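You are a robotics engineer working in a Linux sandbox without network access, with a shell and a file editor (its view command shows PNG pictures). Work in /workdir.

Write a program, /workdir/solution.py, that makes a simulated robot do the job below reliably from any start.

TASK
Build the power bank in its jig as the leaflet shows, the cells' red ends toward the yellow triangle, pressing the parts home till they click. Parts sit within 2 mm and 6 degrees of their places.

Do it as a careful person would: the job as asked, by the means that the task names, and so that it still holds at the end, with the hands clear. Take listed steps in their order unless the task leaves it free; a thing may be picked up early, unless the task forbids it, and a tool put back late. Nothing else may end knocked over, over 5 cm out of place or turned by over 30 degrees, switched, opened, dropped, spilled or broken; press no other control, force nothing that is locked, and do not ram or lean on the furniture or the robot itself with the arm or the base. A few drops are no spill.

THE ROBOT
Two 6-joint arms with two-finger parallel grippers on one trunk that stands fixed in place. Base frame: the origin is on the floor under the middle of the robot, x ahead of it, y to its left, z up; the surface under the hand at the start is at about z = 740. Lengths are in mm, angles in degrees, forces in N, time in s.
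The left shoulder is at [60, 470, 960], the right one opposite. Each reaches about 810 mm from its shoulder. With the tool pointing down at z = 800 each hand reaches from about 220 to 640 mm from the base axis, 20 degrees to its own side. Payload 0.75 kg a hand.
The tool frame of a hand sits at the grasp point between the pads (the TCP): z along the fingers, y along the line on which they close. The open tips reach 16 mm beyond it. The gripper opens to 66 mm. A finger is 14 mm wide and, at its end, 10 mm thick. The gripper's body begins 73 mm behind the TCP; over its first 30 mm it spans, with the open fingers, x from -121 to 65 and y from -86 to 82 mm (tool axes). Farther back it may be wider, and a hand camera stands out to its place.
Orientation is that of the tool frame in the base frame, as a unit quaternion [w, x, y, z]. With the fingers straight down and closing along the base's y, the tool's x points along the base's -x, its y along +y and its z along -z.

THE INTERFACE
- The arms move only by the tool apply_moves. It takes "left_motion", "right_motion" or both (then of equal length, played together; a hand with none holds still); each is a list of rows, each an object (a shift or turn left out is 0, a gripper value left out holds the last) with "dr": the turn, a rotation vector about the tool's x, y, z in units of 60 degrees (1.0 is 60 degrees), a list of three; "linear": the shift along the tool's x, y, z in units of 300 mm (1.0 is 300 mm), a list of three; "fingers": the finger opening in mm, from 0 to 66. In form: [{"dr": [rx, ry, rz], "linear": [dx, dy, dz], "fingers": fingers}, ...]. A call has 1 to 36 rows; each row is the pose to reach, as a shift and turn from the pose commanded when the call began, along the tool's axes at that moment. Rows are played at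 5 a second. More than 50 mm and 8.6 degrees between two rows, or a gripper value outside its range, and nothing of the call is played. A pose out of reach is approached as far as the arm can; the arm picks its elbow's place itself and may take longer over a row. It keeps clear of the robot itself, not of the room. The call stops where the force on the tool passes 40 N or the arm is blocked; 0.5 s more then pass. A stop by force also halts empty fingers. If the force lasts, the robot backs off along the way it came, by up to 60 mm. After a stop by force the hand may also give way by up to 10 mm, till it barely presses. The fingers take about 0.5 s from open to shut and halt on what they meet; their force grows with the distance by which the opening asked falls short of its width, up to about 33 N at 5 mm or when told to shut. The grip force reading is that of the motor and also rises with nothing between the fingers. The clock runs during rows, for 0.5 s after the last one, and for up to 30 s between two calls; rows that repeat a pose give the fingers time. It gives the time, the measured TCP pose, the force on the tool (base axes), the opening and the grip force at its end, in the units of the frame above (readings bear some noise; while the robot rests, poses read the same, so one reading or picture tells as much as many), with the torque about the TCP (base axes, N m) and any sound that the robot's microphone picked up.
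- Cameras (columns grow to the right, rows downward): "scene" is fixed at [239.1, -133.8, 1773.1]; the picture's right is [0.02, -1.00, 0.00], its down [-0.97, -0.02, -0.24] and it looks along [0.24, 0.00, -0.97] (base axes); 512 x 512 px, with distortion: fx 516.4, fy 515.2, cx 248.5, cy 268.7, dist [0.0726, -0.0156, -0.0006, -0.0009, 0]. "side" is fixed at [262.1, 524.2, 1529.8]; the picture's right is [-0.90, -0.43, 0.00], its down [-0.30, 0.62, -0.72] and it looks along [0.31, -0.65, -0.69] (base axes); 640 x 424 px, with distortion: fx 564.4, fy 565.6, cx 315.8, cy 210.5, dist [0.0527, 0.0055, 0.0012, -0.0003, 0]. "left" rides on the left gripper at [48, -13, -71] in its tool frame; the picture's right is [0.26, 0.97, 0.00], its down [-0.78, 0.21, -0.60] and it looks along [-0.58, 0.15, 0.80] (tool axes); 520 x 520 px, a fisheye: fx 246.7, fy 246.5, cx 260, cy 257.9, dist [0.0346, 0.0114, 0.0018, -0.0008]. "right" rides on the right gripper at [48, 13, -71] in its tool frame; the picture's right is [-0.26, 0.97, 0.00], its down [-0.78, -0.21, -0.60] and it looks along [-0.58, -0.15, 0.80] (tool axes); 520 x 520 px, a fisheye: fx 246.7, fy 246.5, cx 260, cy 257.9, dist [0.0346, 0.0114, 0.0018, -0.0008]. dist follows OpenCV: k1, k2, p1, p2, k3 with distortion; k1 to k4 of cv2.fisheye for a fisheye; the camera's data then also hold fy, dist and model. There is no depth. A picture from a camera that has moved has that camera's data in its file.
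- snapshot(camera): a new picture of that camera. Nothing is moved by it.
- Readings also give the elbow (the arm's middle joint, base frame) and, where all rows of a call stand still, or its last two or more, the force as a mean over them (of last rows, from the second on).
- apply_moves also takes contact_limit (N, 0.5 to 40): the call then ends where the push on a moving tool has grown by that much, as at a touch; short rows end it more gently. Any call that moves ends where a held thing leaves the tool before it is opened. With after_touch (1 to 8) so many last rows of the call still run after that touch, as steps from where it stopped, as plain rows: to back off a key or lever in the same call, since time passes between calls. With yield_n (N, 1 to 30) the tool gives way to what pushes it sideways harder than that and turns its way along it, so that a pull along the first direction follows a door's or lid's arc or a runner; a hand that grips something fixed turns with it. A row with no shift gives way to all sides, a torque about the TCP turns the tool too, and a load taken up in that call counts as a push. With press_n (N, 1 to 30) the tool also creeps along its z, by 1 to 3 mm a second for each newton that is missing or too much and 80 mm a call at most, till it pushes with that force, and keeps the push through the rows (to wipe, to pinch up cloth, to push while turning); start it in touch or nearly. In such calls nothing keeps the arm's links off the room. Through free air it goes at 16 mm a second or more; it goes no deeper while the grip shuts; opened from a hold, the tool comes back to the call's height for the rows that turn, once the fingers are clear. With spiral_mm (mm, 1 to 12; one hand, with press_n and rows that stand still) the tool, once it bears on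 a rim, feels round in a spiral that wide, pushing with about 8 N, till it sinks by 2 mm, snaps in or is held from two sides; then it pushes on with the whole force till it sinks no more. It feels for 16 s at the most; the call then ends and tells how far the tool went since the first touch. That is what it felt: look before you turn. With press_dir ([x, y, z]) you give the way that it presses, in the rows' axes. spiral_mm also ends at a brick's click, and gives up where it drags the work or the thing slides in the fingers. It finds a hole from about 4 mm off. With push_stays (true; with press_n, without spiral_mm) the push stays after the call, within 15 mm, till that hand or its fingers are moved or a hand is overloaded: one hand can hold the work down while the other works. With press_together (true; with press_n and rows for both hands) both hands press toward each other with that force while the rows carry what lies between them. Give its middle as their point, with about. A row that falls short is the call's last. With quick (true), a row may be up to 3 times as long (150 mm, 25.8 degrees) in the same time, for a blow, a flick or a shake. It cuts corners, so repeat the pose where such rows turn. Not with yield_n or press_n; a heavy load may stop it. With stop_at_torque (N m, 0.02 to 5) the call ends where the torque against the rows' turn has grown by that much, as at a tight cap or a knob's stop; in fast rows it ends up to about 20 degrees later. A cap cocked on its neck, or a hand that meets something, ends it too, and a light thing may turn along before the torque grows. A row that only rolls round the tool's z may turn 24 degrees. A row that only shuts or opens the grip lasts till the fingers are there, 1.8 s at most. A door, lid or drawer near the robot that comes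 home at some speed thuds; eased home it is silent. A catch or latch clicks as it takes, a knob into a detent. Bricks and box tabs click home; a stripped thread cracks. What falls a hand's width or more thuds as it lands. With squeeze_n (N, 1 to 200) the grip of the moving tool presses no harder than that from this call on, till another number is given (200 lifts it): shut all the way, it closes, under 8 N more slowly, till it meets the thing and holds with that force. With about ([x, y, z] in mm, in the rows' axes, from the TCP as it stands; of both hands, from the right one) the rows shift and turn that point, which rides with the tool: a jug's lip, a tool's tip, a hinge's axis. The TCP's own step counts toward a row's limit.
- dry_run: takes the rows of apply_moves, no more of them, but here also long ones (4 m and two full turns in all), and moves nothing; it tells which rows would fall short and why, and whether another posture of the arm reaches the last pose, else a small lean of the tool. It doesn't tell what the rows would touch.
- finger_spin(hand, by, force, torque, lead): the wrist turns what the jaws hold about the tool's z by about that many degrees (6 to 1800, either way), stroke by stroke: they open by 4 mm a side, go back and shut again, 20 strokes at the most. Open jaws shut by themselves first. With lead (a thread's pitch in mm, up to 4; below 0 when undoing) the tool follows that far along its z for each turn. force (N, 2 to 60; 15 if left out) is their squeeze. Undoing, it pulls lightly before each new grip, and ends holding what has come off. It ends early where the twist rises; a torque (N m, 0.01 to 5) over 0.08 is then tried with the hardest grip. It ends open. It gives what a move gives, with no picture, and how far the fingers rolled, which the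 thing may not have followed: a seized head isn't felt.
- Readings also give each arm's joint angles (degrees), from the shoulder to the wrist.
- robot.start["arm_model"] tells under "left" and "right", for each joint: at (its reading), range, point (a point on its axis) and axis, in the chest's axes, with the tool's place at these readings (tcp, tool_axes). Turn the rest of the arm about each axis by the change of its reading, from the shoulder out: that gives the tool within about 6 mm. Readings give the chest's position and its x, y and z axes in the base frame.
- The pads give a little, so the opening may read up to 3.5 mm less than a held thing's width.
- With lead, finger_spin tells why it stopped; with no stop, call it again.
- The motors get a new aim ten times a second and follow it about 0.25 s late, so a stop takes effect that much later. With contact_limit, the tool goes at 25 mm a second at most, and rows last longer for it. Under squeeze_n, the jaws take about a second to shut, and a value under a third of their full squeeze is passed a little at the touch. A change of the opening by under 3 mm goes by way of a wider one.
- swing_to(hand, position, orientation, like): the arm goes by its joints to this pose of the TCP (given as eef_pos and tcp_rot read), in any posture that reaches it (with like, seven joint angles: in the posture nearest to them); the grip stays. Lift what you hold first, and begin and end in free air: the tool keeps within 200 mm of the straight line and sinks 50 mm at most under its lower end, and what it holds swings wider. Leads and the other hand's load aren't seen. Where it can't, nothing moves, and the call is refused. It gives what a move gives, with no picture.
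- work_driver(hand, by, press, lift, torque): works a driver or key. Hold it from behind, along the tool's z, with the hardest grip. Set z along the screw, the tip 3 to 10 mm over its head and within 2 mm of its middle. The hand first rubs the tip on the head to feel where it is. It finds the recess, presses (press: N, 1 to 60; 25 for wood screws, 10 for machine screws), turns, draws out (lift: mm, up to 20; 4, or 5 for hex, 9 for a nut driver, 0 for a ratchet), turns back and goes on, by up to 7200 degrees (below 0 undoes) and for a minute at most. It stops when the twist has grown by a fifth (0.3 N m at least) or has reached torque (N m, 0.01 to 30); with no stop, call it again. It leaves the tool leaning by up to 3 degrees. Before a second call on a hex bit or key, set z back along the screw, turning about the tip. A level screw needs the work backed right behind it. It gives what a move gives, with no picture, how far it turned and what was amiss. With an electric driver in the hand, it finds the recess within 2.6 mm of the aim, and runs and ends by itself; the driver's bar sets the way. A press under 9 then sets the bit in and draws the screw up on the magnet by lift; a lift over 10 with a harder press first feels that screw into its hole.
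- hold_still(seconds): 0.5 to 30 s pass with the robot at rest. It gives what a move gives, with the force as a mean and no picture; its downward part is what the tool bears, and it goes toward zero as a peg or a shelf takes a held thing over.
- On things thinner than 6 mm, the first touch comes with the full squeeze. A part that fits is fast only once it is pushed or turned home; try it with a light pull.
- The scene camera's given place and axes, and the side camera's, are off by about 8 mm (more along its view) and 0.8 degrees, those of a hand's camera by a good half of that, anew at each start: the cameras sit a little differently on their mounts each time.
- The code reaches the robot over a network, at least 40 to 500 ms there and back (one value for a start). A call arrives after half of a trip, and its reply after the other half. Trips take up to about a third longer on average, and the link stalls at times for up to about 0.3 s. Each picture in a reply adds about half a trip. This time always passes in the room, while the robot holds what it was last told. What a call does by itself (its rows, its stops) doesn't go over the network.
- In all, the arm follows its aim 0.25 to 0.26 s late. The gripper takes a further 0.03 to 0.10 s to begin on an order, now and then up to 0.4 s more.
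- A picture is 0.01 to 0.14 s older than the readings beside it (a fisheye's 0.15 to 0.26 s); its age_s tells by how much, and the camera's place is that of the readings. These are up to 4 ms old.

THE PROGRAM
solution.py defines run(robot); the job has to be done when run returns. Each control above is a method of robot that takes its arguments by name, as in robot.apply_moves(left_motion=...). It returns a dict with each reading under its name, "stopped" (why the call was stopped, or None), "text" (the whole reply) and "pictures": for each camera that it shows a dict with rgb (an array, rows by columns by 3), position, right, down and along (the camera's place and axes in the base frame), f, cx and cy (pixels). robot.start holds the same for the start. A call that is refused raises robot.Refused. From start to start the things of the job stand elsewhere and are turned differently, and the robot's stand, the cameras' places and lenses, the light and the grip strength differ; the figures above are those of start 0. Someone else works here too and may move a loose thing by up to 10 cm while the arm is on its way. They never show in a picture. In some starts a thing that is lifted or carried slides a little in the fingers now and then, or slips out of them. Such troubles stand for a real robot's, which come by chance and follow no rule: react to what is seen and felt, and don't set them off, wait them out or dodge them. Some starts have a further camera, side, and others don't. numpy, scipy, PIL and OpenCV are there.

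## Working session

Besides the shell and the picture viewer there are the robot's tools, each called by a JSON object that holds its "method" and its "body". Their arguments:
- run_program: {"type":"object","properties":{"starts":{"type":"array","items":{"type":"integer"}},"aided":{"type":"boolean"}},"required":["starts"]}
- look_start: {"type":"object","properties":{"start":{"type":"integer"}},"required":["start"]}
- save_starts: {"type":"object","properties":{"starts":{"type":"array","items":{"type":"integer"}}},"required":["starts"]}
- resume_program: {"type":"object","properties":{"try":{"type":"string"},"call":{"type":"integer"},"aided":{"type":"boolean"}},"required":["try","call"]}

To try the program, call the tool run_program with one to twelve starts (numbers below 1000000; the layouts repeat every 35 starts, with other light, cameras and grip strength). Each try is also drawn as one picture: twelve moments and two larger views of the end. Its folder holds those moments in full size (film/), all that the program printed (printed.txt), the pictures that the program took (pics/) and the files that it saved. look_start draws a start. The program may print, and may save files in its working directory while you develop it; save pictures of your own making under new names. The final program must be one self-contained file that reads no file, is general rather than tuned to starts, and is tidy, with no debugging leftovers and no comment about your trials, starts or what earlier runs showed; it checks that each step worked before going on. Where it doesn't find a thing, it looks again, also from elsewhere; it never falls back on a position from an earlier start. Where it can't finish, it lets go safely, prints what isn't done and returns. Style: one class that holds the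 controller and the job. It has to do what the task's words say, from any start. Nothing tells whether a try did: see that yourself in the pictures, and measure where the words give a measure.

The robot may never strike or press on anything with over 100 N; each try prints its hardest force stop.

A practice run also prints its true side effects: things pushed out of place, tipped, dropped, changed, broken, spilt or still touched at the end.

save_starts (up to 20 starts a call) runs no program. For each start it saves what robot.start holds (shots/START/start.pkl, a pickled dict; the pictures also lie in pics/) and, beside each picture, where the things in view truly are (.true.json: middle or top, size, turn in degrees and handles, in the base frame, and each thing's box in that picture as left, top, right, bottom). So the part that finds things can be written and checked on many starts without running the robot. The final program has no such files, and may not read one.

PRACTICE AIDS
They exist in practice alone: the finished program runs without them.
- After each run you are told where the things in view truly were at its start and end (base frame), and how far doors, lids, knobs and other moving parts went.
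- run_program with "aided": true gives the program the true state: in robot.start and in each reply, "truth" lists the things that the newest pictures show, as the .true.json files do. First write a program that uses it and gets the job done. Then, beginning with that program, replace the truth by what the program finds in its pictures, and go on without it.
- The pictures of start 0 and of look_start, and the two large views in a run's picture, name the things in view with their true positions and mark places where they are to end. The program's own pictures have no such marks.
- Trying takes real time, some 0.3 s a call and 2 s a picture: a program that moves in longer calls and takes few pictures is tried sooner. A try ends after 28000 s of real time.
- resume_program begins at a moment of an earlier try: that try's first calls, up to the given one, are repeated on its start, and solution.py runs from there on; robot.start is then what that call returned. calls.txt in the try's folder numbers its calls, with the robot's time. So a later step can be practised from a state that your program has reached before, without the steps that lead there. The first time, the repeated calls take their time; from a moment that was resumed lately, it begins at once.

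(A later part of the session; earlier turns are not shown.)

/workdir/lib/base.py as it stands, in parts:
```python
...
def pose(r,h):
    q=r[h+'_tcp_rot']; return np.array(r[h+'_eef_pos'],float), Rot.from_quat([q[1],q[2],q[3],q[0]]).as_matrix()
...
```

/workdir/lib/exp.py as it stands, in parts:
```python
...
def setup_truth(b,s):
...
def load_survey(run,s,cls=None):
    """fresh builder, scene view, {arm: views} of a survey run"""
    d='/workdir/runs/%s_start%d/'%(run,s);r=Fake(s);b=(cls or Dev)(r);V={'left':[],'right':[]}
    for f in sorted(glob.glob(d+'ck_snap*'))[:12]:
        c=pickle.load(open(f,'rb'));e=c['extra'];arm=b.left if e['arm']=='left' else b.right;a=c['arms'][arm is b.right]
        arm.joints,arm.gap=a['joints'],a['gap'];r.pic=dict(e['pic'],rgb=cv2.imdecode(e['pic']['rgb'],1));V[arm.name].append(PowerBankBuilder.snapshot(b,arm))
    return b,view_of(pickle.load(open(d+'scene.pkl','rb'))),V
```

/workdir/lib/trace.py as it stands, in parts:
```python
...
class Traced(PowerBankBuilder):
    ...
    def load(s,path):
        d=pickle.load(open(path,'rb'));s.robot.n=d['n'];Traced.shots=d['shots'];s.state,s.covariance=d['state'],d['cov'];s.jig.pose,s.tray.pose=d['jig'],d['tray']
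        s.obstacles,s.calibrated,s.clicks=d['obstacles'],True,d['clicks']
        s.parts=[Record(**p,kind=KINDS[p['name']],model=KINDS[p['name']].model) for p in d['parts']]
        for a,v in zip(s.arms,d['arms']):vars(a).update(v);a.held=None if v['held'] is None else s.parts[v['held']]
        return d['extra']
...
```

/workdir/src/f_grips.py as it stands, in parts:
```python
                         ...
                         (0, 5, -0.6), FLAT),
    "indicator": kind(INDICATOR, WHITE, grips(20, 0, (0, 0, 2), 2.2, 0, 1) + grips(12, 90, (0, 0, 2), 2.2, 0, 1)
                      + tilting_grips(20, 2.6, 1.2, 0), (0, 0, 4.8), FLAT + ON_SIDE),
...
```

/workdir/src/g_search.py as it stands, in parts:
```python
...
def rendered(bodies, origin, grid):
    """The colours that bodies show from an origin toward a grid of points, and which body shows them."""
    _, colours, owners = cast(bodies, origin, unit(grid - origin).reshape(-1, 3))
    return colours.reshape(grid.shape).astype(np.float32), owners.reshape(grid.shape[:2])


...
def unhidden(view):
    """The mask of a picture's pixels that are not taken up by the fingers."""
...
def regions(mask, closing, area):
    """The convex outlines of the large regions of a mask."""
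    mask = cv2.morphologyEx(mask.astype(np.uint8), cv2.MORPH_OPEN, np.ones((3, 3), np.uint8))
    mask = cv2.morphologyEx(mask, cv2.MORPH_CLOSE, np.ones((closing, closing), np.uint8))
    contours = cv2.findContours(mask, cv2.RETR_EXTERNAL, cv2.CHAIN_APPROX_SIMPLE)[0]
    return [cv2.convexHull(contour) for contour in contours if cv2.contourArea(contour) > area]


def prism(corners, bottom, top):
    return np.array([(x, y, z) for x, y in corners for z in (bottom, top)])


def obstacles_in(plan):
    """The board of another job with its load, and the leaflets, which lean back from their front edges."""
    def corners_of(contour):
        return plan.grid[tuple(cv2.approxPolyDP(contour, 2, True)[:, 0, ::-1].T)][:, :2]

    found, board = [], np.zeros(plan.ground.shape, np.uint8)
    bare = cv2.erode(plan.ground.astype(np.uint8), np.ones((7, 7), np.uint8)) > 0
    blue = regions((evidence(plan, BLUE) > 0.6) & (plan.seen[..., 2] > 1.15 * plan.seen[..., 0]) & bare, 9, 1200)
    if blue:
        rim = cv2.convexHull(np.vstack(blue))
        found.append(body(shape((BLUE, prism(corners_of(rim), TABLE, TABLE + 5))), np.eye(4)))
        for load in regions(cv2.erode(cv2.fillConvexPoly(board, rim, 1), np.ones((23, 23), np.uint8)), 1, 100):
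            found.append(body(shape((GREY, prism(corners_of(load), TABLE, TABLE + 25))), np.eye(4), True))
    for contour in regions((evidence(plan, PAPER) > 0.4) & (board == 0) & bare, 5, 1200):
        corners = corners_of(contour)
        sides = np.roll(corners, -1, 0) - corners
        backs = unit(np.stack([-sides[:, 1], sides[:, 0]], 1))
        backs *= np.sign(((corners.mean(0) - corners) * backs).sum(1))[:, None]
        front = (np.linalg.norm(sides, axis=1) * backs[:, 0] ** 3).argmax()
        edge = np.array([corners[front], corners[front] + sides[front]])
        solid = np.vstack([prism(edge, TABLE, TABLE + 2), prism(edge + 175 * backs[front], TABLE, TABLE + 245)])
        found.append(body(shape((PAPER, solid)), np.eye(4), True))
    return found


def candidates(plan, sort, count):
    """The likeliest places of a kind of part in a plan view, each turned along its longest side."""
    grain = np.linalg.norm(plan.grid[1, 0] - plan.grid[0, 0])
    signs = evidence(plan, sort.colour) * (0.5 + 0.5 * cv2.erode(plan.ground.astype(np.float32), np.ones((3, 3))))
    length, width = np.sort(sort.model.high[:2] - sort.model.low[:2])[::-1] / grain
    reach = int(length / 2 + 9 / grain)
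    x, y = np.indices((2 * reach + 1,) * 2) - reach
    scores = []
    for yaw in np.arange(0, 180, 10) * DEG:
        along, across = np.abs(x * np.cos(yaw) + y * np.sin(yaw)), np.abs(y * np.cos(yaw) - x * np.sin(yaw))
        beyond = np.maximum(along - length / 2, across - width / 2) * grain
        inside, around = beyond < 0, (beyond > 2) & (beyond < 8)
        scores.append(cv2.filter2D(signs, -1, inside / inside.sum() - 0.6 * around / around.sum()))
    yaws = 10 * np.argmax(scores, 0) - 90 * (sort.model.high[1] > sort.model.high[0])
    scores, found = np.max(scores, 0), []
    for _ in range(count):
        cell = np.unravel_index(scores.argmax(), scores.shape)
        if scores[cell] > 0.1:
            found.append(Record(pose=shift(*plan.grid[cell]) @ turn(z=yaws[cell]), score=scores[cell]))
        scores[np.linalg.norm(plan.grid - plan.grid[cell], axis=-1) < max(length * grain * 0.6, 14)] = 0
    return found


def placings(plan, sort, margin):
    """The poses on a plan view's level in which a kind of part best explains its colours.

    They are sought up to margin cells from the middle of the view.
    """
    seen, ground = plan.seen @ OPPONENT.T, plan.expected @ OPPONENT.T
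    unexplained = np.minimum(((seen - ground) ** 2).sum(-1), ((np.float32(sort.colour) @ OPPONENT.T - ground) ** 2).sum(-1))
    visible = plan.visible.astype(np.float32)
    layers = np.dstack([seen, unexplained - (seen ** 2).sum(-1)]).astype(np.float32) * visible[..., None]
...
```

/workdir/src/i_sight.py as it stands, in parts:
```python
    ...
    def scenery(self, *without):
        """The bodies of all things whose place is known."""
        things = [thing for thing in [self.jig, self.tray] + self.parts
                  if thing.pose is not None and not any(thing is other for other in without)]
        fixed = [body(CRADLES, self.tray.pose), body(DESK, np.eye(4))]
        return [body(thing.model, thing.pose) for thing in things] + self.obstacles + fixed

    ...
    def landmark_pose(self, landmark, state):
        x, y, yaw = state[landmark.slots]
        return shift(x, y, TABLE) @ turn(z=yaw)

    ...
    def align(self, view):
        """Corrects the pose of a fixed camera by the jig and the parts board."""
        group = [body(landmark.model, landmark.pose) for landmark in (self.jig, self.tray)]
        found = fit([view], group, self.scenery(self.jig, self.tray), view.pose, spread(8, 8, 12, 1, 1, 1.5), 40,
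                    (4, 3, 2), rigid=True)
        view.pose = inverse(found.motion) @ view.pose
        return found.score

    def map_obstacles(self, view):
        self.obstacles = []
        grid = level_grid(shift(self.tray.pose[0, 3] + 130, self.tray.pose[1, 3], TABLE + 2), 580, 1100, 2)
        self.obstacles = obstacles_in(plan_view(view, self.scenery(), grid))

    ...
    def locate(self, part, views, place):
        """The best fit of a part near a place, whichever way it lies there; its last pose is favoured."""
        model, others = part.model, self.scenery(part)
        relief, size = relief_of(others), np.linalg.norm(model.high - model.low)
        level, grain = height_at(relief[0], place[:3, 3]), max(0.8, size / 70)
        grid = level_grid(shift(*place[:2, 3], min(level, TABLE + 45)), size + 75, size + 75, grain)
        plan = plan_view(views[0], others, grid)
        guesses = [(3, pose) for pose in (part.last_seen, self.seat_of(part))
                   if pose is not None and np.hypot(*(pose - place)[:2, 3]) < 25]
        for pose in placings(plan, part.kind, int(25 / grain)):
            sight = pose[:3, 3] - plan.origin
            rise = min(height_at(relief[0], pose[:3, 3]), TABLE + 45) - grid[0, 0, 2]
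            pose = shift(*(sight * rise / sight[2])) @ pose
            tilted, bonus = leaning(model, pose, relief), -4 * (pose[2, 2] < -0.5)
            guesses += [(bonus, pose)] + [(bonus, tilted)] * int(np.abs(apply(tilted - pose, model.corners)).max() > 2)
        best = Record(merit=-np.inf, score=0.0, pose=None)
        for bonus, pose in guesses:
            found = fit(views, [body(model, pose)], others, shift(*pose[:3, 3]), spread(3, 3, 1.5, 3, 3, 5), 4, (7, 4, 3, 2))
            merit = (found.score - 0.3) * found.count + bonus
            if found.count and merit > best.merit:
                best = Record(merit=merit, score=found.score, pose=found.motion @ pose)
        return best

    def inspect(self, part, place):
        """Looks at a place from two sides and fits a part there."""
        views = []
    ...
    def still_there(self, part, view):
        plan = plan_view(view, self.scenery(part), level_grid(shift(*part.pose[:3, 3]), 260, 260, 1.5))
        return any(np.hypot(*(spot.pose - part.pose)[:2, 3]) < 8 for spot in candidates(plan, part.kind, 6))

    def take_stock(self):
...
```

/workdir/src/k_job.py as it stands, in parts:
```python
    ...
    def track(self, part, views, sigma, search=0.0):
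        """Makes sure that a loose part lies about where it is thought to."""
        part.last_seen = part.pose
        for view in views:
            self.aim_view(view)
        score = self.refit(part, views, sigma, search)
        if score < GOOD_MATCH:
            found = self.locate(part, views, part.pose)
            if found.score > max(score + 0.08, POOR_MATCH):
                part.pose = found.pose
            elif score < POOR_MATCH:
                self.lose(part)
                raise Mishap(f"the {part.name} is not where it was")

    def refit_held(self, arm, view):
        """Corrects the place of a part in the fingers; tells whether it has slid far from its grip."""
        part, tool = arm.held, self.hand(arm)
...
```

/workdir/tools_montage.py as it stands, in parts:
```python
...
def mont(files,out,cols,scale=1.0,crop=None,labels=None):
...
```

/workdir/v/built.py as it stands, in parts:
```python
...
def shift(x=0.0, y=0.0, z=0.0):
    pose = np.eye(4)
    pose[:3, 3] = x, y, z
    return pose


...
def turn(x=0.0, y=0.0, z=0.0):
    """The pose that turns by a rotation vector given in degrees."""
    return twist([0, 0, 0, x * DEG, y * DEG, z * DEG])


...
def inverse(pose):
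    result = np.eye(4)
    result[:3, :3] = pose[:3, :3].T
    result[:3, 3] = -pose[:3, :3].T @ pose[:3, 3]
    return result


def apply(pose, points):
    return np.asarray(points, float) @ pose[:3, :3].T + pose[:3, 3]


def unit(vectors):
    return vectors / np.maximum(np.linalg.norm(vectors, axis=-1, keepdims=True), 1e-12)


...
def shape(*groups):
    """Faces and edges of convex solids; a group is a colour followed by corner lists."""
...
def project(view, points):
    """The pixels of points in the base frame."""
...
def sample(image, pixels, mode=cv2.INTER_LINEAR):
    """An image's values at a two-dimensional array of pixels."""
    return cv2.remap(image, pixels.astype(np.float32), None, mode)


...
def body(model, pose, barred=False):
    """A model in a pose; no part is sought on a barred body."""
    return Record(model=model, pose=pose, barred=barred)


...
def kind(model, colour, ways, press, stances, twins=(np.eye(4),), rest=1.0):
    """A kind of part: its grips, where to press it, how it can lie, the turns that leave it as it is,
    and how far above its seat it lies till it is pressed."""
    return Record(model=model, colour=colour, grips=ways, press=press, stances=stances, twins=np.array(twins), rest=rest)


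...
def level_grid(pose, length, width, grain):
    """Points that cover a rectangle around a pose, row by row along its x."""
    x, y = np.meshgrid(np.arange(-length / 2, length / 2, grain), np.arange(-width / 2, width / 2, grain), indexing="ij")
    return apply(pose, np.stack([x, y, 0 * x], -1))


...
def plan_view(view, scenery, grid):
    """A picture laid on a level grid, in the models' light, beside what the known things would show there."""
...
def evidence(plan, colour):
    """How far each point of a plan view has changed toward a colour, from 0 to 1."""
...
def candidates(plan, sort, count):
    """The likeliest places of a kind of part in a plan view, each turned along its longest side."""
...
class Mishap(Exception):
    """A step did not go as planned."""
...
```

```bash
cd /workdir; cat src/l_run.py lib/trace.py lib/dev.py t2.py solution.py py; cat lib/exp.py
```

```text
    # ----------------------------------------------------------------- the job

    def recover(self):
        """Draws the hands up after a mishap and notes what they no longer hold."""
        for arm in self.arms:
            if arm.held and arm.gap < arm.held.grip.width - 3.5:
                arm.held.pose = self.hand(arm) @ arm.held.in_hand
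                self.lose(arm.held)
                arm.held = None
            if not arm.parked:
                with suppress(Mishap):
                    self.play(arm, [joint_angles(arm.shoulder, self.above(arm, arm.command))])
                self.synchronise(arm)

    def lies_in_seat(self, part):
        aside, above = apart(part.kind, part.pose, self.seat_of(part))
        return not self.holder(part) and (aside < 4 and above < 12 if part.kind.press else aside < 2 and above < 2)

    def build_in(self, part):
        """Brings a part to its seat and presses it home, whatever happens on the way."""
        clicks, presses, mishaps, trouble = self.clicks, 0, 0, "it does not go home"
        self.choose_among_equals(part)
        for _ in range(14):
            try:
                if mishaps >= 2 and not self.holder(part):
                    mishaps = 0
                    self.take_stock()
                if part.pose is None:
                    self.find(part)
                if not self.lies_in_seat(part) or presses == 2:
                    presses = 0
                    self.carry(part)
                elif not part.kind.press:
                    part.pose = self.bedded(part)
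                    return
                elif self.clicks == clicks:
                    presses += 1
                    self.press(part)
                    self.lose(part)
            except Mishap as mishap:
                mishaps, trouble = mishaps + 1, mishap
                self.recover()
            if self.clicks > clicks and not self.holder(part):
                part.pose = self.seat_of(part)
                return
        raise Mishap(f"the {part.name} is not built in: {trouble}")

    def bedded(self, shell):
        """The pose of the lower shell, taken to lie flat in the jig."""
        seat = self.seat_of(shell)
        return seat @ twist(untwist(inverse(seat) @ shell.pose) * (1, 1, 0, 0, 0, 1))

    def finish(self):
        """Lets go of whatever is held and takes the hands away."""
        self.recover()
        for arm in self.arms:
            with suppress(Mishap):
                if arm.held:
                    self.put_aside(arm)
            with suppress(Mishap):
                self.park(arm)

    def run(self):
        try:
            self.prepare()
            self.take_stock()
            for part in self.parts:
                self.build_in(part)
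                part.done = True
        except (Mishap, self.robot.Refused) as mishap:
            print(f"Stopped: {mishap}.")
        self.finish()
        missing = [part.name for part in self.parts if not part.done]
        print("Not built in: " + ", ".join(missing) + "." if missing else "The power bank is built.")


def run(robot):
    PowerBankBuilder(robot).run()
# traced builder for development runs: everything goes to log.txt
from lib.dev import *
import lib.dev as D, traceback, resource
from plantest import desc
LOG=open('log.txt','w',buffering=1)
_fit=D.fit
def spy_fit(views,group,others,handle,sigma,*a,**k):
    f=_fit(views,group,others,handle,sigma,*a,**k);f.views,f.group,f.others=views,group,others;D.LAST=f;return f
D.fit=spy_fit
class Quiet(Spy):
    clock=0
    def __getattr__(s,k):
        f=getattr(s.r,k)
        def g(**kw):
            r=f(**kw);s.n+=1;s.last=r;s.clock=r.get('clock',s.clock)
            if r.get('truth') is not None:s.truth=r['truth']
            if r.get('stopped') or r.get('heard'):print('      [%d] %s %s'%(s.n,r.get('stopped') or '',r.get('heard') or ''),file=LOG)
            return r
        return g
def pose_txt(p):return 'None' if p is None else '(%.1f %.1f %.1f h%.1f up%.2f)'%(*p[:3,3],heading(p),p[2,2])
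class Traced(PowerBankBuilder):
    shots=0;keep=True
    def log(s,*a):print('%4d %5.0f'%(s.robot.n,s.robot.clock),*a,file=LOG)
    def picture(s,views,part,pose,tag):
        Traced.shots+=1
        try:
            ims=[draw(v,[body(part.model,pose)],s.scenery(part),n=300) for v in views[-2:]]
            cv2.imwrite('f%03d_%s.jpg'%(Traced.shots,tag),np.hstack(ims))
        except Exception as e:s.log('draw',e)
        return '#%d'%Traced.shots
    def true(s,part):
        T=[t for t in (true_things(s.robot) or []) if t['name']==TRUE_NAME.get(part.name,part.name)] if s.robot.truth else []
        p=part.pose if part.pose is not None else part.last_seen
        if not T:return ''
        t=min(T,key=lambda t:np.linalg.norm(t['centre']-p[:3,3])) if p is not None else T[0]
        return 'TRUE(%g %g %g h%g t%g)'%(*t['centre'],(t['yaw']+270)%360-180,t['tilt'])
    def snapshot(s,arm):
        v=super().snapshot(arm)
        if s.keep:p=s.robot.last['pictures'][arm.name];s.save('snap%04d'%s.robot.n,dict(arm=arm.name,pic=dict(p,rgb=cv2.imencode('.png',p['rgb'])[1])))
        return v
    def save(s,tag,extra=None):
        ix=lambda p:None if p is None else [i for i,q in enumerate(s.parts) if q is p][0]
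        pickle.dump(dict(extra=extra,n=s.robot.n,shots=Traced.shots,state=s.state,cov=s.covariance,jig=s.jig.pose,tray=s.tray.pose,obstacles=s.obstacles,clicks=s.clicks,
          arms=[dict(vars(a),held=ix(a.held)) for a in s.arms],parts=[{k:v for k,v in vars(p).items() if k not in('kind','model')} for p in s.parts]),open('ck_%s.pkl'%tag,'wb'))
    def load(s,path):
        d=pickle.load(open(path,'rb'));s.robot.n=d['n'];Traced.shots=d['shots'];s.state,s.covariance=d['state'],d['cov'];s.jig.pose,s.tray.pose=d['jig'],d['tray']
        s.obstacles,s.calibrated,s.clicks=d['obstacles'],True,d['clicks']
        s.parts=[Record(**p,kind=KINDS[p['name']],model=KINDS[p['name']].model) for p in d['parts']]
        for a,v in zip(s.arms,d['arms']):vars(a).update(v);a.held=None if v['held'] is None else s.parts[v['held']]
        return d['extra']
    def overview(s,camera='scene'):
        v=super().overview(camera);s.log('overview',camera)
        if s.keep:s.save('over%04d'%s.robot.n,s.robot.last['pictures'][camera])
        return v
    def calibrate(s,arm,*a):r=super().calibrate(arm,*a);s.log('calibrate',arm.name,r,s.state[arm.slots]);return r
    def map_obstacles(s,v):super().map_obstacles(v);s.log('obstacles',pose_txt(s.jig.pose),pose_txt(s.tray.pose),*['%s-%s'%(o.model.low[:2].round(),o.model.high[:2].round()) for o in s.obstacles])
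    def locate(s,part,views,place):
        t=time.process_time();r=super().locate(part,views,place);keep=part.pose;part.pose=r.pose
        s.log('  locate',part.name,'at',place[:2,3].round(),'%.2f m%.0f'%(r.score,r.merit),pose_txt(r.pose),s.true(part),s.picture(views,part,r.pose,'loc') if r.pose is not None else '','%.1fs'%(time.process_time()-t));part.pose=keep;return r
    def refit(s,part,views,*a,**k):
        r=super().refit(part,views,*a,**k);f=D.LAST
        s.log('  refit',part.name,'%.2f %d'%(r,f.count),six(twist(f.step)),pose_txt(part.pose),s.true(part),s.picture(views,part,f.motion@f.group[0].pose,'fit'));return r
    def refit_held(s,arm,view):
        part=arm.held;before=part.in_hand;r=super().refit_held(arm,view);f=D.LAST;c=shift(*part.grip.touch)
        s.log('  held','%.2f %d'%(f.score,f.count),'gap %.1f'%arm.gap,six(inverse(c)@part.in_hand@inverse(before)@c),'SLID'*int(r),pose_txt(part.pose),s.true(part),s.picture([view],part,part.pose,'held'));return r
    def refit_assembly(s,view,point):
        a=s.seat_of(s.parts[0]),s.parts[0].pose;super().refit_assembly(view,point);f=D.LAST
        s.log('  asm','%.2f %d'%(f.score,f.count),'jig',six(inverse(a[0])@s.seat_of(s.parts[0])),'shell in jig',six(inverse(s.seat_of(s.parts[0]))@s.parts[0].pose)[[0,1,5]] if s.parts[0].done else '')
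    def settle(s,arm,pose,point,*a,**k):
        n=s.robot.n;r=super().settle(arm,pose,point,*a,**k);s.log('  settle',r,s.robot.n-n,s.miss(arm,pose,point));return r
    def plan(s,part):
        t=time.process_time();r=super().plan(part);s.log(' plan',part.name,desc(r),'%.1fs'%(time.process_time()-t));return r
    def push(s,arm,pose,point,force):super().push(arm,pose,point,force);s.log('  push',arm.name,force,s.miss(arm,pose,point),arm.force)
    def release(s,arm,gap):
        if arm.held:s.log('  release',pose_txt(s.hand(arm)@arm.held.in_hand),'seat',pose_txt(s.seat_of(arm.held)),'gap %.1f'%arm.gap,arm.force)
        super().release(arm,gap)
    def roll_free(s,part):r=super().roll_free(part);s.log(' roll_free',r);return r
    def turning_hold(s,part):r=super().turning_hold(part);s.log(' turning',r.cost,r.grip.width);return r
    def put_aside(s,arm):s.log(' put_aside');super().put_aside(arm)
    def recover(s):
        e=sys.exc_info()[1];s.log('RECOVER',e);super().recover()
    def build_in(s,part):
        if part.done:return
        i=[q is part for q in s.parts].index(True);s.save('step%02d'%i);s.log('STEP',i,part.name,'cpu %.0f mem %d'%(time.process_time(),resource.getrusage(0).ru_maxrss/1024))
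        super().build_in(part);s.log('DONE',part.name,s.true(part))
def go(robot,cls=Traced,resume=None):
    robot=Quiet(robot);b=cls(robot)
    if resume:
        b.load(resume);b.note(robot.start)
        b.prepare=lambda:[b.synchronise(a) for a in b.arms]
        if 'step' in resume:
            ts=b.take_stock
            def once():b.take_stock=ts
            b.take_stock=once
    try:b.run()
    except Exception:traceback.print_exc(file=LOG);print('CRASH',traceback.format_exc()[-400:])
    b.log('END cpu %.0f'%time.process_time())
# development harness: builds the namespace from src/, logs calls and views
import glob,pickle,time,sys,os
SRC=''.join(open(f).read() for f in sorted(glob.glob('/workdir/src/*.py')))
exec(compile(SRC,'/workdir/v/built.py','exec'));open('/workdir/v/built.py','w').write(SRC)
np.set_printoptions(precision=2,suppress=True,linewidth=200)
def six(T):return untwist(T)*[1,1,1,1/DEG,1/DEG,1/DEG]
def draw(view,bodies,others=(),c=None,span=None,n=560,gamma=.65,dots=True):
    e=outline(view,list(bodies),list(others),1.5);px=project(view,e.points)
    if c is None and len(px): x0,y0=np.maximum(px.min(0)-12,0).astype(int);s=int(np.ptp(px,axis=0).max()+24)
    elif c is None: x0=y0=0;s=520
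    else: s=span;x0,y0=(project(view,np.array(c,float))-s/2).astype(int)
    k=n/s;im=cv2.warpAffine(np.ascontiguousarray(view.rgb[...,::-1]),np.array([[k,0,-x0*k],[0,k,-y0*k]],float),(n,n),flags=cv2.INTER_CUBIC)
    im=(255*(im/255.)**gamma).astype(np.uint8)
    for p in px if dots else []:
        u,v=np.round((p-[x0,y0])*k).astype(int)
        if 0<=u<n-1 and 0<=v<n-1:im[v:v+2,u:u+2]=(0,255,0)
    return im
class Spy:
    def __init__(s,robot):s.r=robot;s.start=robot.start;s.Refused=robot.Refused;s.n=0;s.keys=set();s.last=robot.start;s.truth=robot.start.get('truth')
    def __getattr__(s,k):
        f=getattr(s.r,k)
        def g(**kw):
            r=f(**kw);s.n+=1;s.last=r
            if r.get('truth') is not None:s.truth=r['truth']
            extra=[l for l in r.get('text','').split('\n') if l and not l.startswith(('clock','left','right','chest'))]
            new=set(r)-s.keys;s.keys|=new
            
            if extra and k!='snapshot':print('  [%d %s]'%(s.n,k),' | '.join(extra)[:400])
            return r
        return g
def true_things(robot):
    t=robot.truth;return t['things'] if isinstance(t,dict) else t
TRUE_NAME={'cell':'lithium cell','indicator':'charge indicator','button':'power button','window':'indicator window'}
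def shot_things(s):
    import json
    th={}
    for f in glob.glob(f'/workdir/shots/{s%35}/pics/*.true.json'):
        for t in json.load(open(f))['things']: th[(t['name'],tuple(t['centre']))]=t
    return list(th.values())
from lib.exp import *
ims=[]
for s in map(int,sys.argv[2:]):
    b,sv,V=load_survey(sys.argv[1],s,PowerBankBuilder);t=Dev(b.robot);setup_truth(t,s);t0=time.time()
    b.state,b.covariance=pickle.load(open('/workdir/runs/%s_start%d/cal2.pkl'%(sys.argv[1],s),'rb'))
    for l in(b.jig,b.tray):l.pose=b.landmark_pose(l,b.state)
    for p in b.parts:
        if p.name in STANDS:p.pose=b.tray.pose@stand_of(p.name)
    W=b.tray.pose@inverse(t.tray.pose)
    sc=b.align(sv);c=b.tray.pose[:3,3]
    wide=plan_view(sv,b.scenery(),level_grid(shift(c[0]+130,c[1],TABLE+2),580,1100,2));b.map_obstacles(sv)
    im=np.ascontiguousarray(np.clip(wide.seen,0,255).astype(np.uint8)[...,::-1]);g0=wide.grid[0,0]
    px=lambda p:tuple(int(x) for x in ((np.array(p[:2])-g0[:2])/2)[::-1])
    for o in b.obstacles:
        for so in o.model.solids:cv2.polylines(im,[cv2.convexHull(np.array([px(p) for p in so]))],True,(0,0,255))
    out=[];VV=V['left']+V['right']
    for v in VV:b.aim_view(v)
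    for p in sorted(b.parts,key=lambda part: -np.prod(part.model.high - part.model.low)):
        T=[W@q.pose for q in t.parts if q.name==p.name and q.pose is not None];b.lose(p);pl=b.places_for(p,sv)
        hit=[i for i,k in enumerate(pl) if any(np.hypot(*(k-u)[:2,3])<15 for u in T)]
        out.append('%s:%s'%(p.name[:3],hit[0] if hit else 'X'))
        if not hit:p.pose=p.last_seen;continue
        k=pl[hit[0]];u=min(T,key=lambda u:np.hypot(*(k-u)[:2,3]))
        vs=sorted([v for v in VV if sample(unhidden(v),project(v,u[None,:3,3])[None],cv2.INTER_NEAREST)[0,0]],key=lambda v:np.linalg.norm((v.pose-u)[:3,3]))[:2]
        p.pose=u
        if vs:
            r=b.locate(p,vs,k)
            if r.pose is not None:
                e=(r.pose-u)[:3,3];out[-1]+='[%.2f d%d e%.0f y%.0f u%.1f]'%(r.score,np.linalg.norm((vs[0].pose-u)[:3,3]),np.linalg.norm(e),(heading(r.pose)-heading(u)+180)%360-180,r.pose[2,2])
        cv2.circle(im,px(k[:3,3]),8,(0,255,0))
    print(s,' '.join(out),'%.0fs'%(time.time()-t0),flush=True);ims.append(im[::-1,::-1])
mont(ims,'/workdir/v/a%s.png'%sys.argv[2],3,labels=sys.argv[2:])
import sys; sys.path.insert(0,'/workdir')
from lib.trace import *
def run(robot): go(robot)
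#!/bin/bash
PYTHONPATH=/workdir:$PYTHONPATH exec python3 "$@"
# experiment helpers
from lib.dev import *
import lib.dev as D
from tools_montage import mont
FITS=[]
_fit=D.fit
def spy_fit(views,group,others,handle,sigma,*a,**k):
    f=_fit(views,group,others,handle,sigma,*a,**k);f.views,f.group,f.others=views,group,others;D.LAST=f;return f
D.fit=spy_fit
def setup_truth(b,s):
    T=shot_things(s);used=[];b.parts=[]
    c=np.array([t for t in T if t['name']=='upper shell'][0]['centre'])
    for l,o in((b.jig,[37,187]),(b.tray,[52,-28])):
        b.state[l.slots]=[c[0]+o[0],c[1]+o[1],0];l.pose=b.landmark_pose(l,b.state)
    for name,x,y,z in STEPS:
        t=[t for t in T if t['name']==TRUE_NAME.get(name,name) and not any(t is u for u in used)]
        pose=None
        if t:used.append(t[0]);pose=shift(*t[0]['centre'])@turn(z=t[0]['yaw']+90)@turn(y=t[0]['tilt']*(t[0]['tilt']>45 and name!='cell'))
        if t and name!='cell' and t[0]['tilt']>45:pose=leaning(KINDS[name].model,shift(*t[0]['centre'])@turn(z=t[0]['yaw']+90)@turn(y=90),relief_of([body(TRAY,b.tray.pose)]))
        b.parts.append(Record(name=name,kind=KINDS[name],model=KINDS[name].model,pose=pose,seat=shift(x,y,z),last_seen=None,done=False,in_hand=None,grip=None))
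class Dev(PowerBankBuilder):
    shots=0
    def show(self,tag,span=None,c=None):
        f=D.LAST;G=[body(t.model,f.motion@t.pose) for t in f.group];Dev.shots+=1
        print('  fit#%d %s'%(Dev.shots,tag),six(twist(f.step)),'%.2f %d'%(f.score,f.count))
        try:
            if c is None:cv2.imwrite('f%03d.jpg'%Dev.shots,draw(f.views[-1],G,f.others,n=400))
            else:cv2.imwrite('f%03d.jpg'%Dev.shots,draw(f.views[-1],G,f.others,c,span,n=400))
        except Exception as e:print('draw',e)
    def refit(self,part,*a,**k):
        r=super().refit(part,*a,**k);self.show(part.name);return r
    def refit_assembly(self,view,point):
        super().refit_assembly(view,point);self.show('asm',260,point)
    def settle(self,arm,pose,point,*a,**k):
        n=self.robot.n;r=super().settle(arm,pose,point,*a,**k);print('  settle',r,self.robot.n-n,self.miss(arm,pose,point));return r
    def snapshot(self,arm):
        v=super().snapshot(arm);p=self.robot.last['pictures'][arm.name];self.save('snap%03d'%self.robot.n,dict(arm=arm.name,pic=dict(p,rgb=cv2.imencode('.png',p['rgb'])[1])));return v
    def save(self,tag,extra=None):
        ix=lambda p:None if p is None else [i for i,q in enumerate(self.parts) if q is p][0]
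        pickle.dump(dict(extra=extra,n=self.robot.n,shots=Dev.shots,state=self.state,cov=self.covariance,jig=self.jig.pose,tray=self.tray.pose,
          arms=[dict(vars(a),held=ix(a.held)) for a in self.arms],parts=[{k:v for k,v in vars(p).items() if k not in('kind','model')} for p in self.parts]),open('ck_%s.pkl'%tag,'wb'))
        if not extra:print('CHECKPOINT',tag,'call',self.robot.n)
    def load(self,path):
        d=pickle.load(open('/workdir/runs/'+path,'rb'));self.robot.n=d['n'];Dev.shots=d['shots'];self.state,self.covariance=d['state'],d['cov'];self.jig.pose,self.tray.pose=d['jig'],d['tray']
        self.parts=[Record(**p,kind=KINDS[p['name']],model=KINDS[p['name']].model) for p in d['parts']]
        for a,v in zip(self.arms,d['arms']):vars(a).update(v);a.held=None if v['held'] is None else self.parts[v['held']]
        return d['extra']
    def bring(b,part):
        from plantest import desc
        for k in range(3):
            p=b.plan(part);print(part.name,desc(p));b.pick(part,p[0]);print('  gap',p[0].arm.gap)
            if p[1].seating:break
            b.set_down(part,p[1]);b.refit(part,[b.look(p[0].arm)],spread(3,3,1,1,1,5),8)
        b.insert(part,p[1]);return p[1].arm
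    def check(b,arm,part):
        v=b.look(arm);b.refit_assembly(v,b.seat_of(part)[:3,3]);part.pose=b.seat_of(part);b.refit(part,[v],spread(2,2,3,5,5,5),5)
        print('  OFF SEAT',six(inverse(b.seat_of(part))@part.pose));b.truth(part.name)
    def press_test(b,arm,point,forces=(5,10,15,20,25,30),yaw=0):
        pose=shift(*point)@turn(z=yaw)@DOWN@shift(z=-TIP)
        b.travel(arm,shift(z=16)@pose,0);b.settle(arm,shift(z=5)@pose,(0,0,TIP),.8);b.move(arm,shift(z=-1)@pose,stride=1,free=False)
        print('  touch',b.miss(arm,pose,(0,0,TIP)),arm.force)
        for f in forces:b.push(arm,np.array([0,0,-f]));print('  push',f,b.miss(arm,pose,(0,0,TIP)),arm.force)
        b.move(arm,shift(z=25)@pose,stride=5);b.set_gap(arm,50)
    def truth(self,name):
        for t in true_things(self.robot) or []:
            if t['name']==TRUE_NAME.get(name,name):print('  TRUE',t['name'],t['centre'],t['yaw'],t['tilt'],t['foot_top_z'])

class Fake:
    Refused=Exception;n=0
    def __init__(s,start):s.start=pickle.load(open('/workdir/shots/%d/start.pkl'%(start%35),'rb'))
    def snapshot(s,camera):return dict(pictures={camera:s.pic})
def replay(run,n,cls=None):
    """builder, arm and view as they were at snapshot call n of a run"""
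    run=os.path.basename(glob.glob('/workdir/runs/%s*'%run)[0]);r=Fake(int(run.split('start')[1]));b=(cls or Dev)(r);e=b.load(run+'/ck_snap%03d.pkl'%n)
    r.pic=dict(e['pic'],rgb=cv2.imdecode(e['pic']['rgb'],1));arm=b.left if e['arm']=='left' else b.right
    return b,arm,PowerBankBuilder.snapshot(b,arm)

def load_survey(run,s,cls=None):
    """fresh builder, scene view, {arm: views} of a survey run"""
    d='/workdir/runs/%s_start%d/'%(run,s);r=Fake(s);b=(cls or Dev)(r);V={'left':[],'right':[]}
    for f in sorted(glob.glob(d+'ck_snap*'))[:12]:
        c=pickle.load(open(f,'rb'));e=c['extra'];arm=b.left if e['arm']=='left' else b.right;a=c['arms'][arm is b.right]
        arm.joints,arm.gap=a['joints'],a['gap'];r.pic=dict(e['pic'],rgb=cv2.imdecode(e['pic']['rgb'],1));V[arm.name].append(PowerBankBuilder.snapshot(b,arm))
    return b,view_of(pickle.load(open(d+'scene.pkl','rb'))),V
```

View /workdir/v/a0.png

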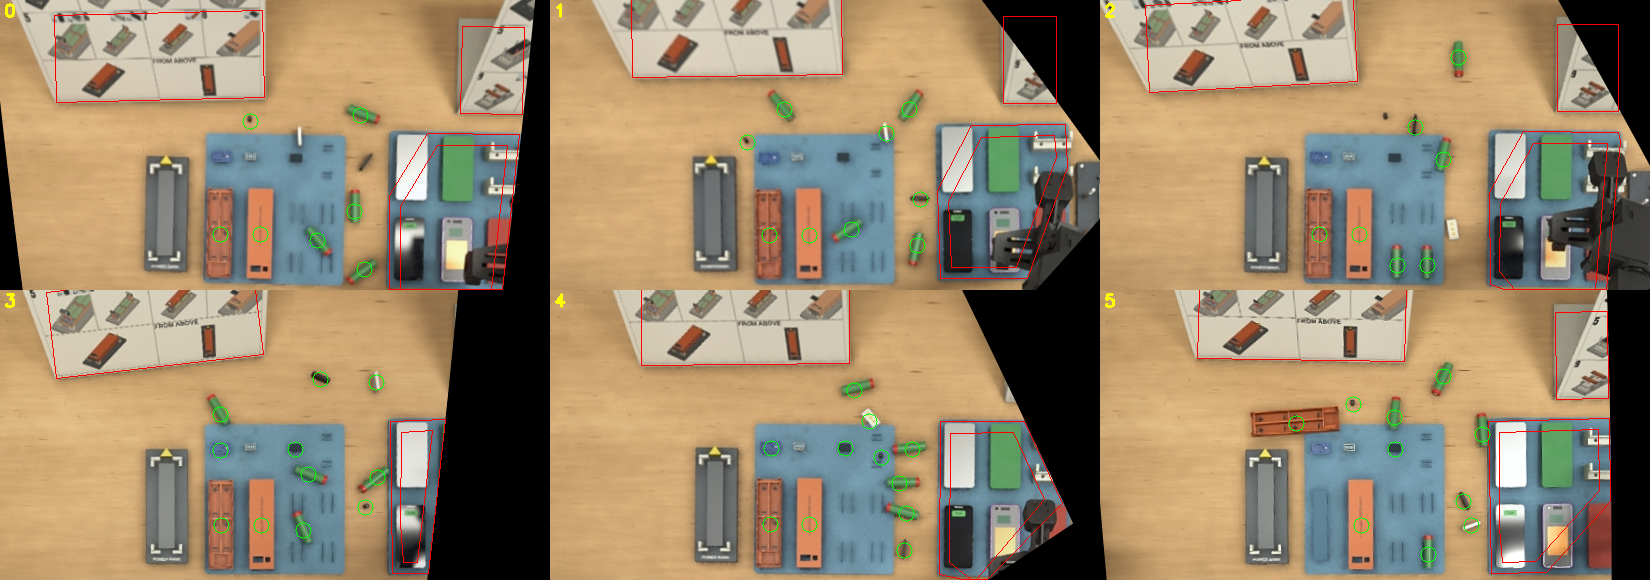

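```bash
cd /workdir; cat > t5.py <<'EOF'
from lib.exp import *
ims=[]
for s in map(int,sys.argv[2:]):
    b,sv,V=load_survey(sys.argv[1],s,PowerBankBuilder);t=Dev(b.robot);setup_truth(t,s);t0=time.time()
    b.state,b.covariance=pickle.load(open('/workdir/runs/%s_start%d/cal2.pkl'%(sys.argv[1],s),'rb'))
    for l in(b.jig,b.tray):l.pose=b.landmark_pose(l,b.state)
    W=b.tray.pose@inverse(t.tray.pose)
    for p,q in zip(b.parts,t.parts):p.pose=None if q.pose is None else W@q.pose
    sc=b.align(sv);b.map_obstacles(sv);out=[]
    for p in b.parts[4:]:
        if p.pose is None:continue
        grid = level_grid(shift(b.tray.pose[0, 3] + 110, b.tray.pose[1, 3] + 50, TABLE + 11), 600, 760, 1.5)
        pv=plan_view(sv, b.scenery(p), grid);C=candidates(pv,p.kind,6)
        hit=[i for i,k in enumerate(C) if np.hypot(*(k.pose-p.pose)[:2,3])<12]
        out.append('%s:%s(%s|%s)'%(p.name[:3],hit[0] if hit else 'X','%.2f'%C[hit[0]].score if hit else '',' '.join('%.2f'%c.score for i,c in enumerate(C[:3]) if i not in hit)))
        if s==int(sys.argv[2]) and p.name in('indicator','torch panel','port panel','charge board'):
            im=np.ascontiguousarray((evidence(pv,p.kind.colour)[...,None]*200+pv.seen[...,::-1]*.25).clip(0,255).astype(np.uint8))
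            for c in C:cv2.circle(im,tuple(int(x) for x in ((c.pose[:2,3]-grid[0,0,:2])/1.5)[::-1]),10,(0,255,0))
            ims.append(im[::-1,::-1])
    print(s,' '.join(out),flush=True)
mont(ims,'/workdir/v/b.png',2)
EOF
timeout 500 ./py t5.py 022 0 1 2 3 4 5
```

```text
0 cel:0(0.53|0.31 0.31) cha:X(|0.38 0.35 0.35) ind:X(|0.74 0.70 0.69) but:2(0.57|0.58 0.57) tor:3(0.68|0.73 0.72 0.68) por:4(0.55|0.65 0.63 0.62) upp:0(0.49|0.19 0.18) win:X(|0.46 0.46 0.44)
1 cel:0(0.61|0.26 0.26) cha:4(0.24|0.31 0.30 0.29) ind:X(|0.73 0.64 0.56) but:0(0.52|0.52 0.51) tor:0(0.74|0.71 0.59) por:0(0.61|0.56 0.56) upp:0(0.47|0.18 0.16) win:X(|0.40 0.39 0.38)
2 cel:0(0.52|0.28 0.28) cha:4(0.20|0.33 0.32 0.31) ind:X(|0.73 0.67 0.66) tor:3(0.64|0.72 0.68 0.66) por:0(0.61|0.52 0.48) upp:0(0.48|0.18 0.17) win:X(|0.44 0.42 0.41)
3 cel:0(0.63|0.20 0.17) cha:2(0.14|0.17 0.15) ind:X(|0.39 0.38 0.38) but:0(0.59|0.44 0.43) tor:0(0.72|0.42 0.42) por:0(0.71|0.45 0.42) upp:0(0.51|0.19 0.19) win:0(0.33|0.32 0.32)
4 cel:0(0.56|0.19 0.16) cha:0(0.18|0.13 0.12) ind:X(|0.50 0.43 0.42) but:0(0.60|0.42 0.38) tor:0(0.70|0.64 0.59) por:0(0.53|0.41 0.40) upp:0(0.48|0.19 0.15) win:1(0.30|0.31 0.29)
5 cel:0(0.61|0.22 0.16) cha:X(|0.14 0.13 0.13) ind:X(|0.54 0.50 0.46) but:0(0.61|0.33 0.30) tor:0(0.69|0.67 0.61) por:0(0.61|0.33 0.33) upp:0(0.50|0.19 0.18) win:0(0.33|0.23 0.22)
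```

View /workdir/v/b.png

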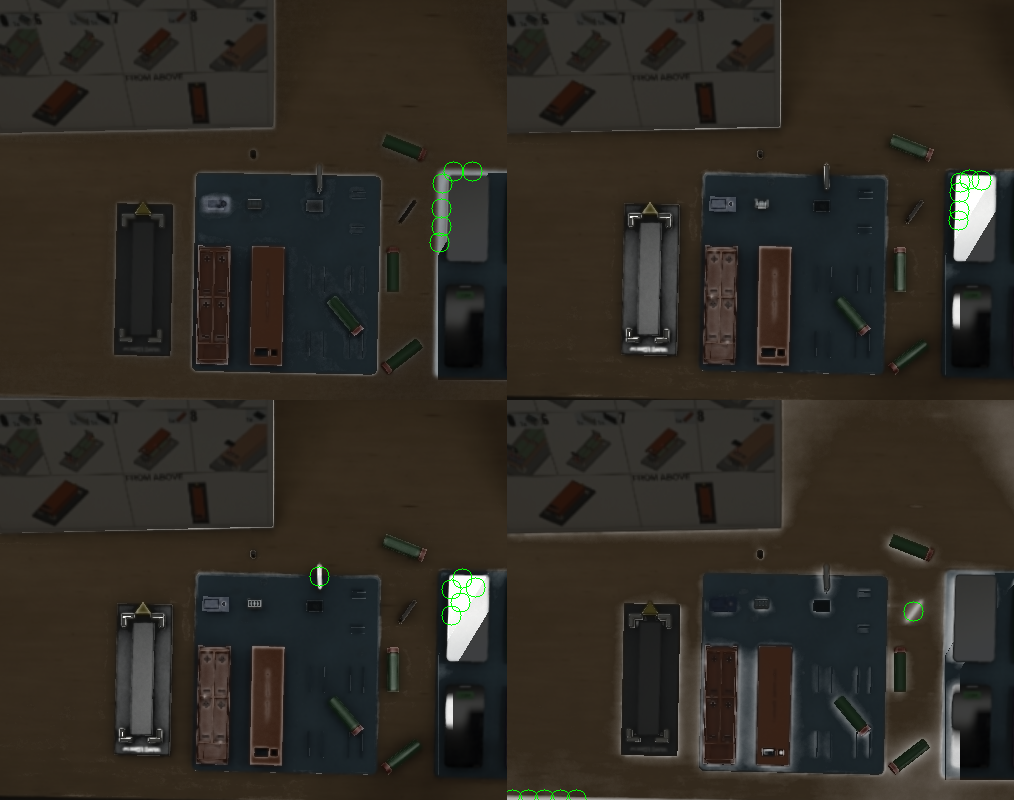

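```bash
cd /workdir; python3 - <<'EOF'
import re
def sub(f,a,b):
    s=open(f).read();assert s.count(a)==1,(f,a,s.count(a));open(f,'w').write(s.replace(a,b))
sub('src/g_search.py','''        rim = cv2.convexHull(np.vstack(blue))
        found.append(body(shape((BLUE, prism(corners_of(rim), TABLE, TABLE + 5))), np.eye(4)))
        for load in regions(cv2.erode(cv2.fillConvexPoly(board, rim, 1), np.ones((23, 23), np.uint8)), 1, 100):
            found.append(body(shape((GREY, prism(corners_of(load), TABLE, TABLE + 25))), np.eye(4), True))
''','''        rim = cv2.boxPoints(cv2.minAreaRect(np.vstack(blue)))
        cv2.fillConvexPoly(board, rim.astype(np.int32), 1)
        for size, height in ((1, 5), (13, 25)):
            for outer in regions(cv2.erode(board, np.ones((size, size), np.uint8)), 1, 100):
                found.append(body(shape((BLUE, prism(corners_of(outer), TABLE, TABLE + height))), np.eye(4), True))
''')
sub('src/g_search.py','''inside / inside.sum() - 0.6 * around / around.sum()))''','''inside / inside.sum() - around / around.sum()))''')
sub('src/g_search.py','''        if scores[cell] > 0.1:''','''        if scores[cell] > 0.06:''')
sub('src/g_search.py','''def placings(plan''','''def red_end_first(views, pose):
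    """A cell's pose, turned end for end if the pictures show the red end behind."""
    redness = 0.0
    for view in views:
        toward = (view.pose[:3, 3] - pose[:3, 3]) @ pose[:3, :3] * (0, 1, 1)
        ends = apply(pose, np.array([[(side * x, 0, 0) for x in range(26, 32)] for side in (1, -1)]) + 9 * unit(toward))
        pixels = project(view, ends)
        if sample(unhidden(view), pixels, cv2.INTER_NEAREST).all():
            red, green, _ = np.moveaxis(sample(view.rgb, pixels) + 1.0, -1, 0)
            redness += np.median(np.log(red / green), 1) @ (1, -1)
    return pose @ turn(z=180) if redness < -0.5 else pose


def placings(plan''')
sub('src/f_grips.py','''kind(INDICATOR, WHITE,''','''kind(INDICATOR, (135, 138, 140),''')
sub('src/i_sight.py','''        plan = plan_view(view, self.scenery(part), level_grid(shift(*part.pose[:3, 3]), 260, 260, 1.5))
        return any(np.hypot(*(spot.pose - part.pose)[:2, 3]) < 8 for spot in candidates(plan, part.kind, 6))
''','''        """Whether a picture is explained better with a part in its place than without it."""
        plan = plan_view(view, self.scenery(part), level_grid(shift(*part.pose[:3, 3]), 200, 200, 1.5))
        colours, owners = rendered([body(part.model, part.pose)], plan.origin, plan.grid)
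        seen, covered = plan.seen @ OPPONENT.T, (owners >= 0) & plan.visible
        errors = [np.linalg.norm(seen - cv2.GaussianBlur(expected @ OPPONENT.T, None, 1), axis=-1)[covered].sum()
                  for expected in (np.where(covered[..., None], colours, plan.expected), plan.expected)]
        return errors[0] < errors[1]
''')
sub('src/i_sight.py','''                best = Record(merit=merit, score=found.score, pose=found.motion @ pose)
        return best
''','''                best = Record(merit=merit, score=found.score, pose=found.motion @ pose)
        if model is CELL and best.pose is not None:
            best.pose = red_end_first(views, best.pose)
        return best
''')
sub('src/k_job.py','''                raise Mishap(f"the {part.name} is not where it was")
''','''                raise Mishap(f"the {part.name} is not where it was")
        if part.model is CELL:
            part.pose = red_end_first(views, part.pose)
''')
sub('t5.py',"""        out.append('%s:%s(""","""        k=p.pose;st=b.still_there(p,sv);p.pose=shift(-25,-30)@k;st2=b.still_there(p,sv);p.pose=k
        out.append('SM'[not st]+'sm'[not st2]+' %s:%s(""")
EOF
timeout 500 ./py t5.py 022 0 1 2 3 4 5 6 7 8 9 10 11
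```

```text
0 Sm cel:0(0.52|0.14 0.12) Mm cha:0(0.13|0.09 0.09) Sm ind:0(0.34|0.32 0.31) Sm but:0(0.55|0.48 0.48) Sm tor:0(0.68|0.27 0.20) Sm por:4(0.48|0.57 0.55 0.54) Sm upp:0(0.46|0.16 0.14) Sm win:4(0.27|0.33 0.32 0.30)
1 Sm cel:0(0.58|0.17 0.13) Sm cha:0(0.21|0.13 0.11) Sm ind:X(|0.46 0.39 0.38) Sm but:0(0.48|0.39 0.38) Sm tor:0(0.74|0.55 0.47) Sm por:0(0.55|0.45 0.45) Sm upp:0(0.44|0.15 0.12) Sm win:1(0.27|0.28 0.27)
2 Sm cel:0(0.50|0.16 0.10) Sm cha:0(0.19|0.09 0.08) Sm ind:0(0.36|0.34 0.34) Sm tor:0(0.58|0.25 0.24) Sm por:0(0.53|0.34 0.31) Sm upp:0(0.46|0.16 0.13) Sm win:0(0.29|0.24 0.21)
3 Sm cel:0(0.61|0.16 0.13) Mm cha:0(0.14|0.09 0.09) Sm ind:0(0.38|0.36 0.29) Sm but:0(0.55|0.40 0.30) Sm tor:0(0.72|0.25 0.25) Sm por:0(0.62|0.35 0.31) Sm upp:0(0.50|0.16 0.15) Sm win:0(0.31|0.26 0.19)
4 Sm cel:0(0.54|0.15 0.11) Sm cha:0(0.17|0.07 0.07) Sm ind:0(0.38|0.29 0.29) Sm but:0(0.57|0.32 0.29) Sm tor:0(0.64|0.61 0.57) Sm por:0(0.45|0.32 0.32) Sm upp:0(0.47|0.17 0.12) Sm win:0(0.27|0.25 0.21)
5 Sm cel:0(0.59|0.17 0.12) Mm cha:2(0.08|0.08 0.08) Sm ind:0(0.30|0.30 0.30) Sm but:0(0.59|0.28 0.25) Sm tor:0(0.69|0.63 0.58) Sm por:0(0.55|0.30 0.28) Sm upp:0(0.49|0.15 0.15) Sm win:0(0.31|0.19 0.18)
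6 Sm cel:0(0.64|0.19 0.15) Sm cha:1(0.22|0.23 0.12) Sm ind:2(0.34|0.49 0.47) Sm but:0(0.64|0.35 0.30) Sm tor:0(0.71|0.70 0.63) Sm por:0(0.60|0.31 0.31) Sm upp:0(0.51|0.18 0.14) Sm win:0(0.28|0.22 0.22)
7 Sm cel:0(0.48|0.14 0.13) Sm cha:0(0.17|0.11 0.08) Sm ind:1(0.30|0.31 0.26) Sm but:0(0.61|0.34 0.34) Sm tor:0(0.65|0.25 0.23) Sm por:0(0.41|0.39 0.36) Sm upp:0(0.52|0.17 0.15) Sm win:0(0.30|0.24 0.22)
8 Sm cel:0(0.53|0.15 0.12) Mm cha:4(0.07|0.08 0.07 0.07) Sm ind:0(0.37|0.31 0.30) Sm but:0(0.50|0.31 0.31) Sm tor:0(0.74|0.51 0.46) Sm por:0(0.58|0.30 0.29) Sm upp:0(0.49|0.16 0.15) Sm win:0(0.31|0.21 0.19)
9 Sm cel:0(0.56|0.15 0.12) Mm cha:X(|0.11 0.11 0.11) Sm ind:X(|0.46 0.40 0.40) Sm but:0(0.43|0.31 0.31) Sm tor:0(0.62|0.60 0.57) Sm por:0(0.49|0.38 0.37) Sm upp:0(0.52|0.21 0.16) Sm win:0(0.26|0.23 0.22)
10 Sm cel:0(0.56|0.32 0.26) Sm cha:2(0.31|0.35 0.33) Sm ind:X(|0.59 0.50 0.42) Sm but:0(0.55|0.47 0.45) Sm tor:0(0.81|0.54 0.45) Sm por:0(0.61|0.53 0.53) Sm upp:0(0.54|0.19 0.12) Sm win:X(|0.41 0.37 0.36)
11 Sm cel:0(0.49|0.13 0.10) Mm cha:0(0.14|0.08 0.08) Sm ind:1(0.39|0.46 0.35) Sm but:0(0.51|0.28 0.27) Sm tor:0(0.74|0.57 0.56) Sm por:0(0.50|0.31 0.29) Sm upp:0(0.49|0.19 0.15) Mm win:X(|0.23 0.22 0.21)
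```

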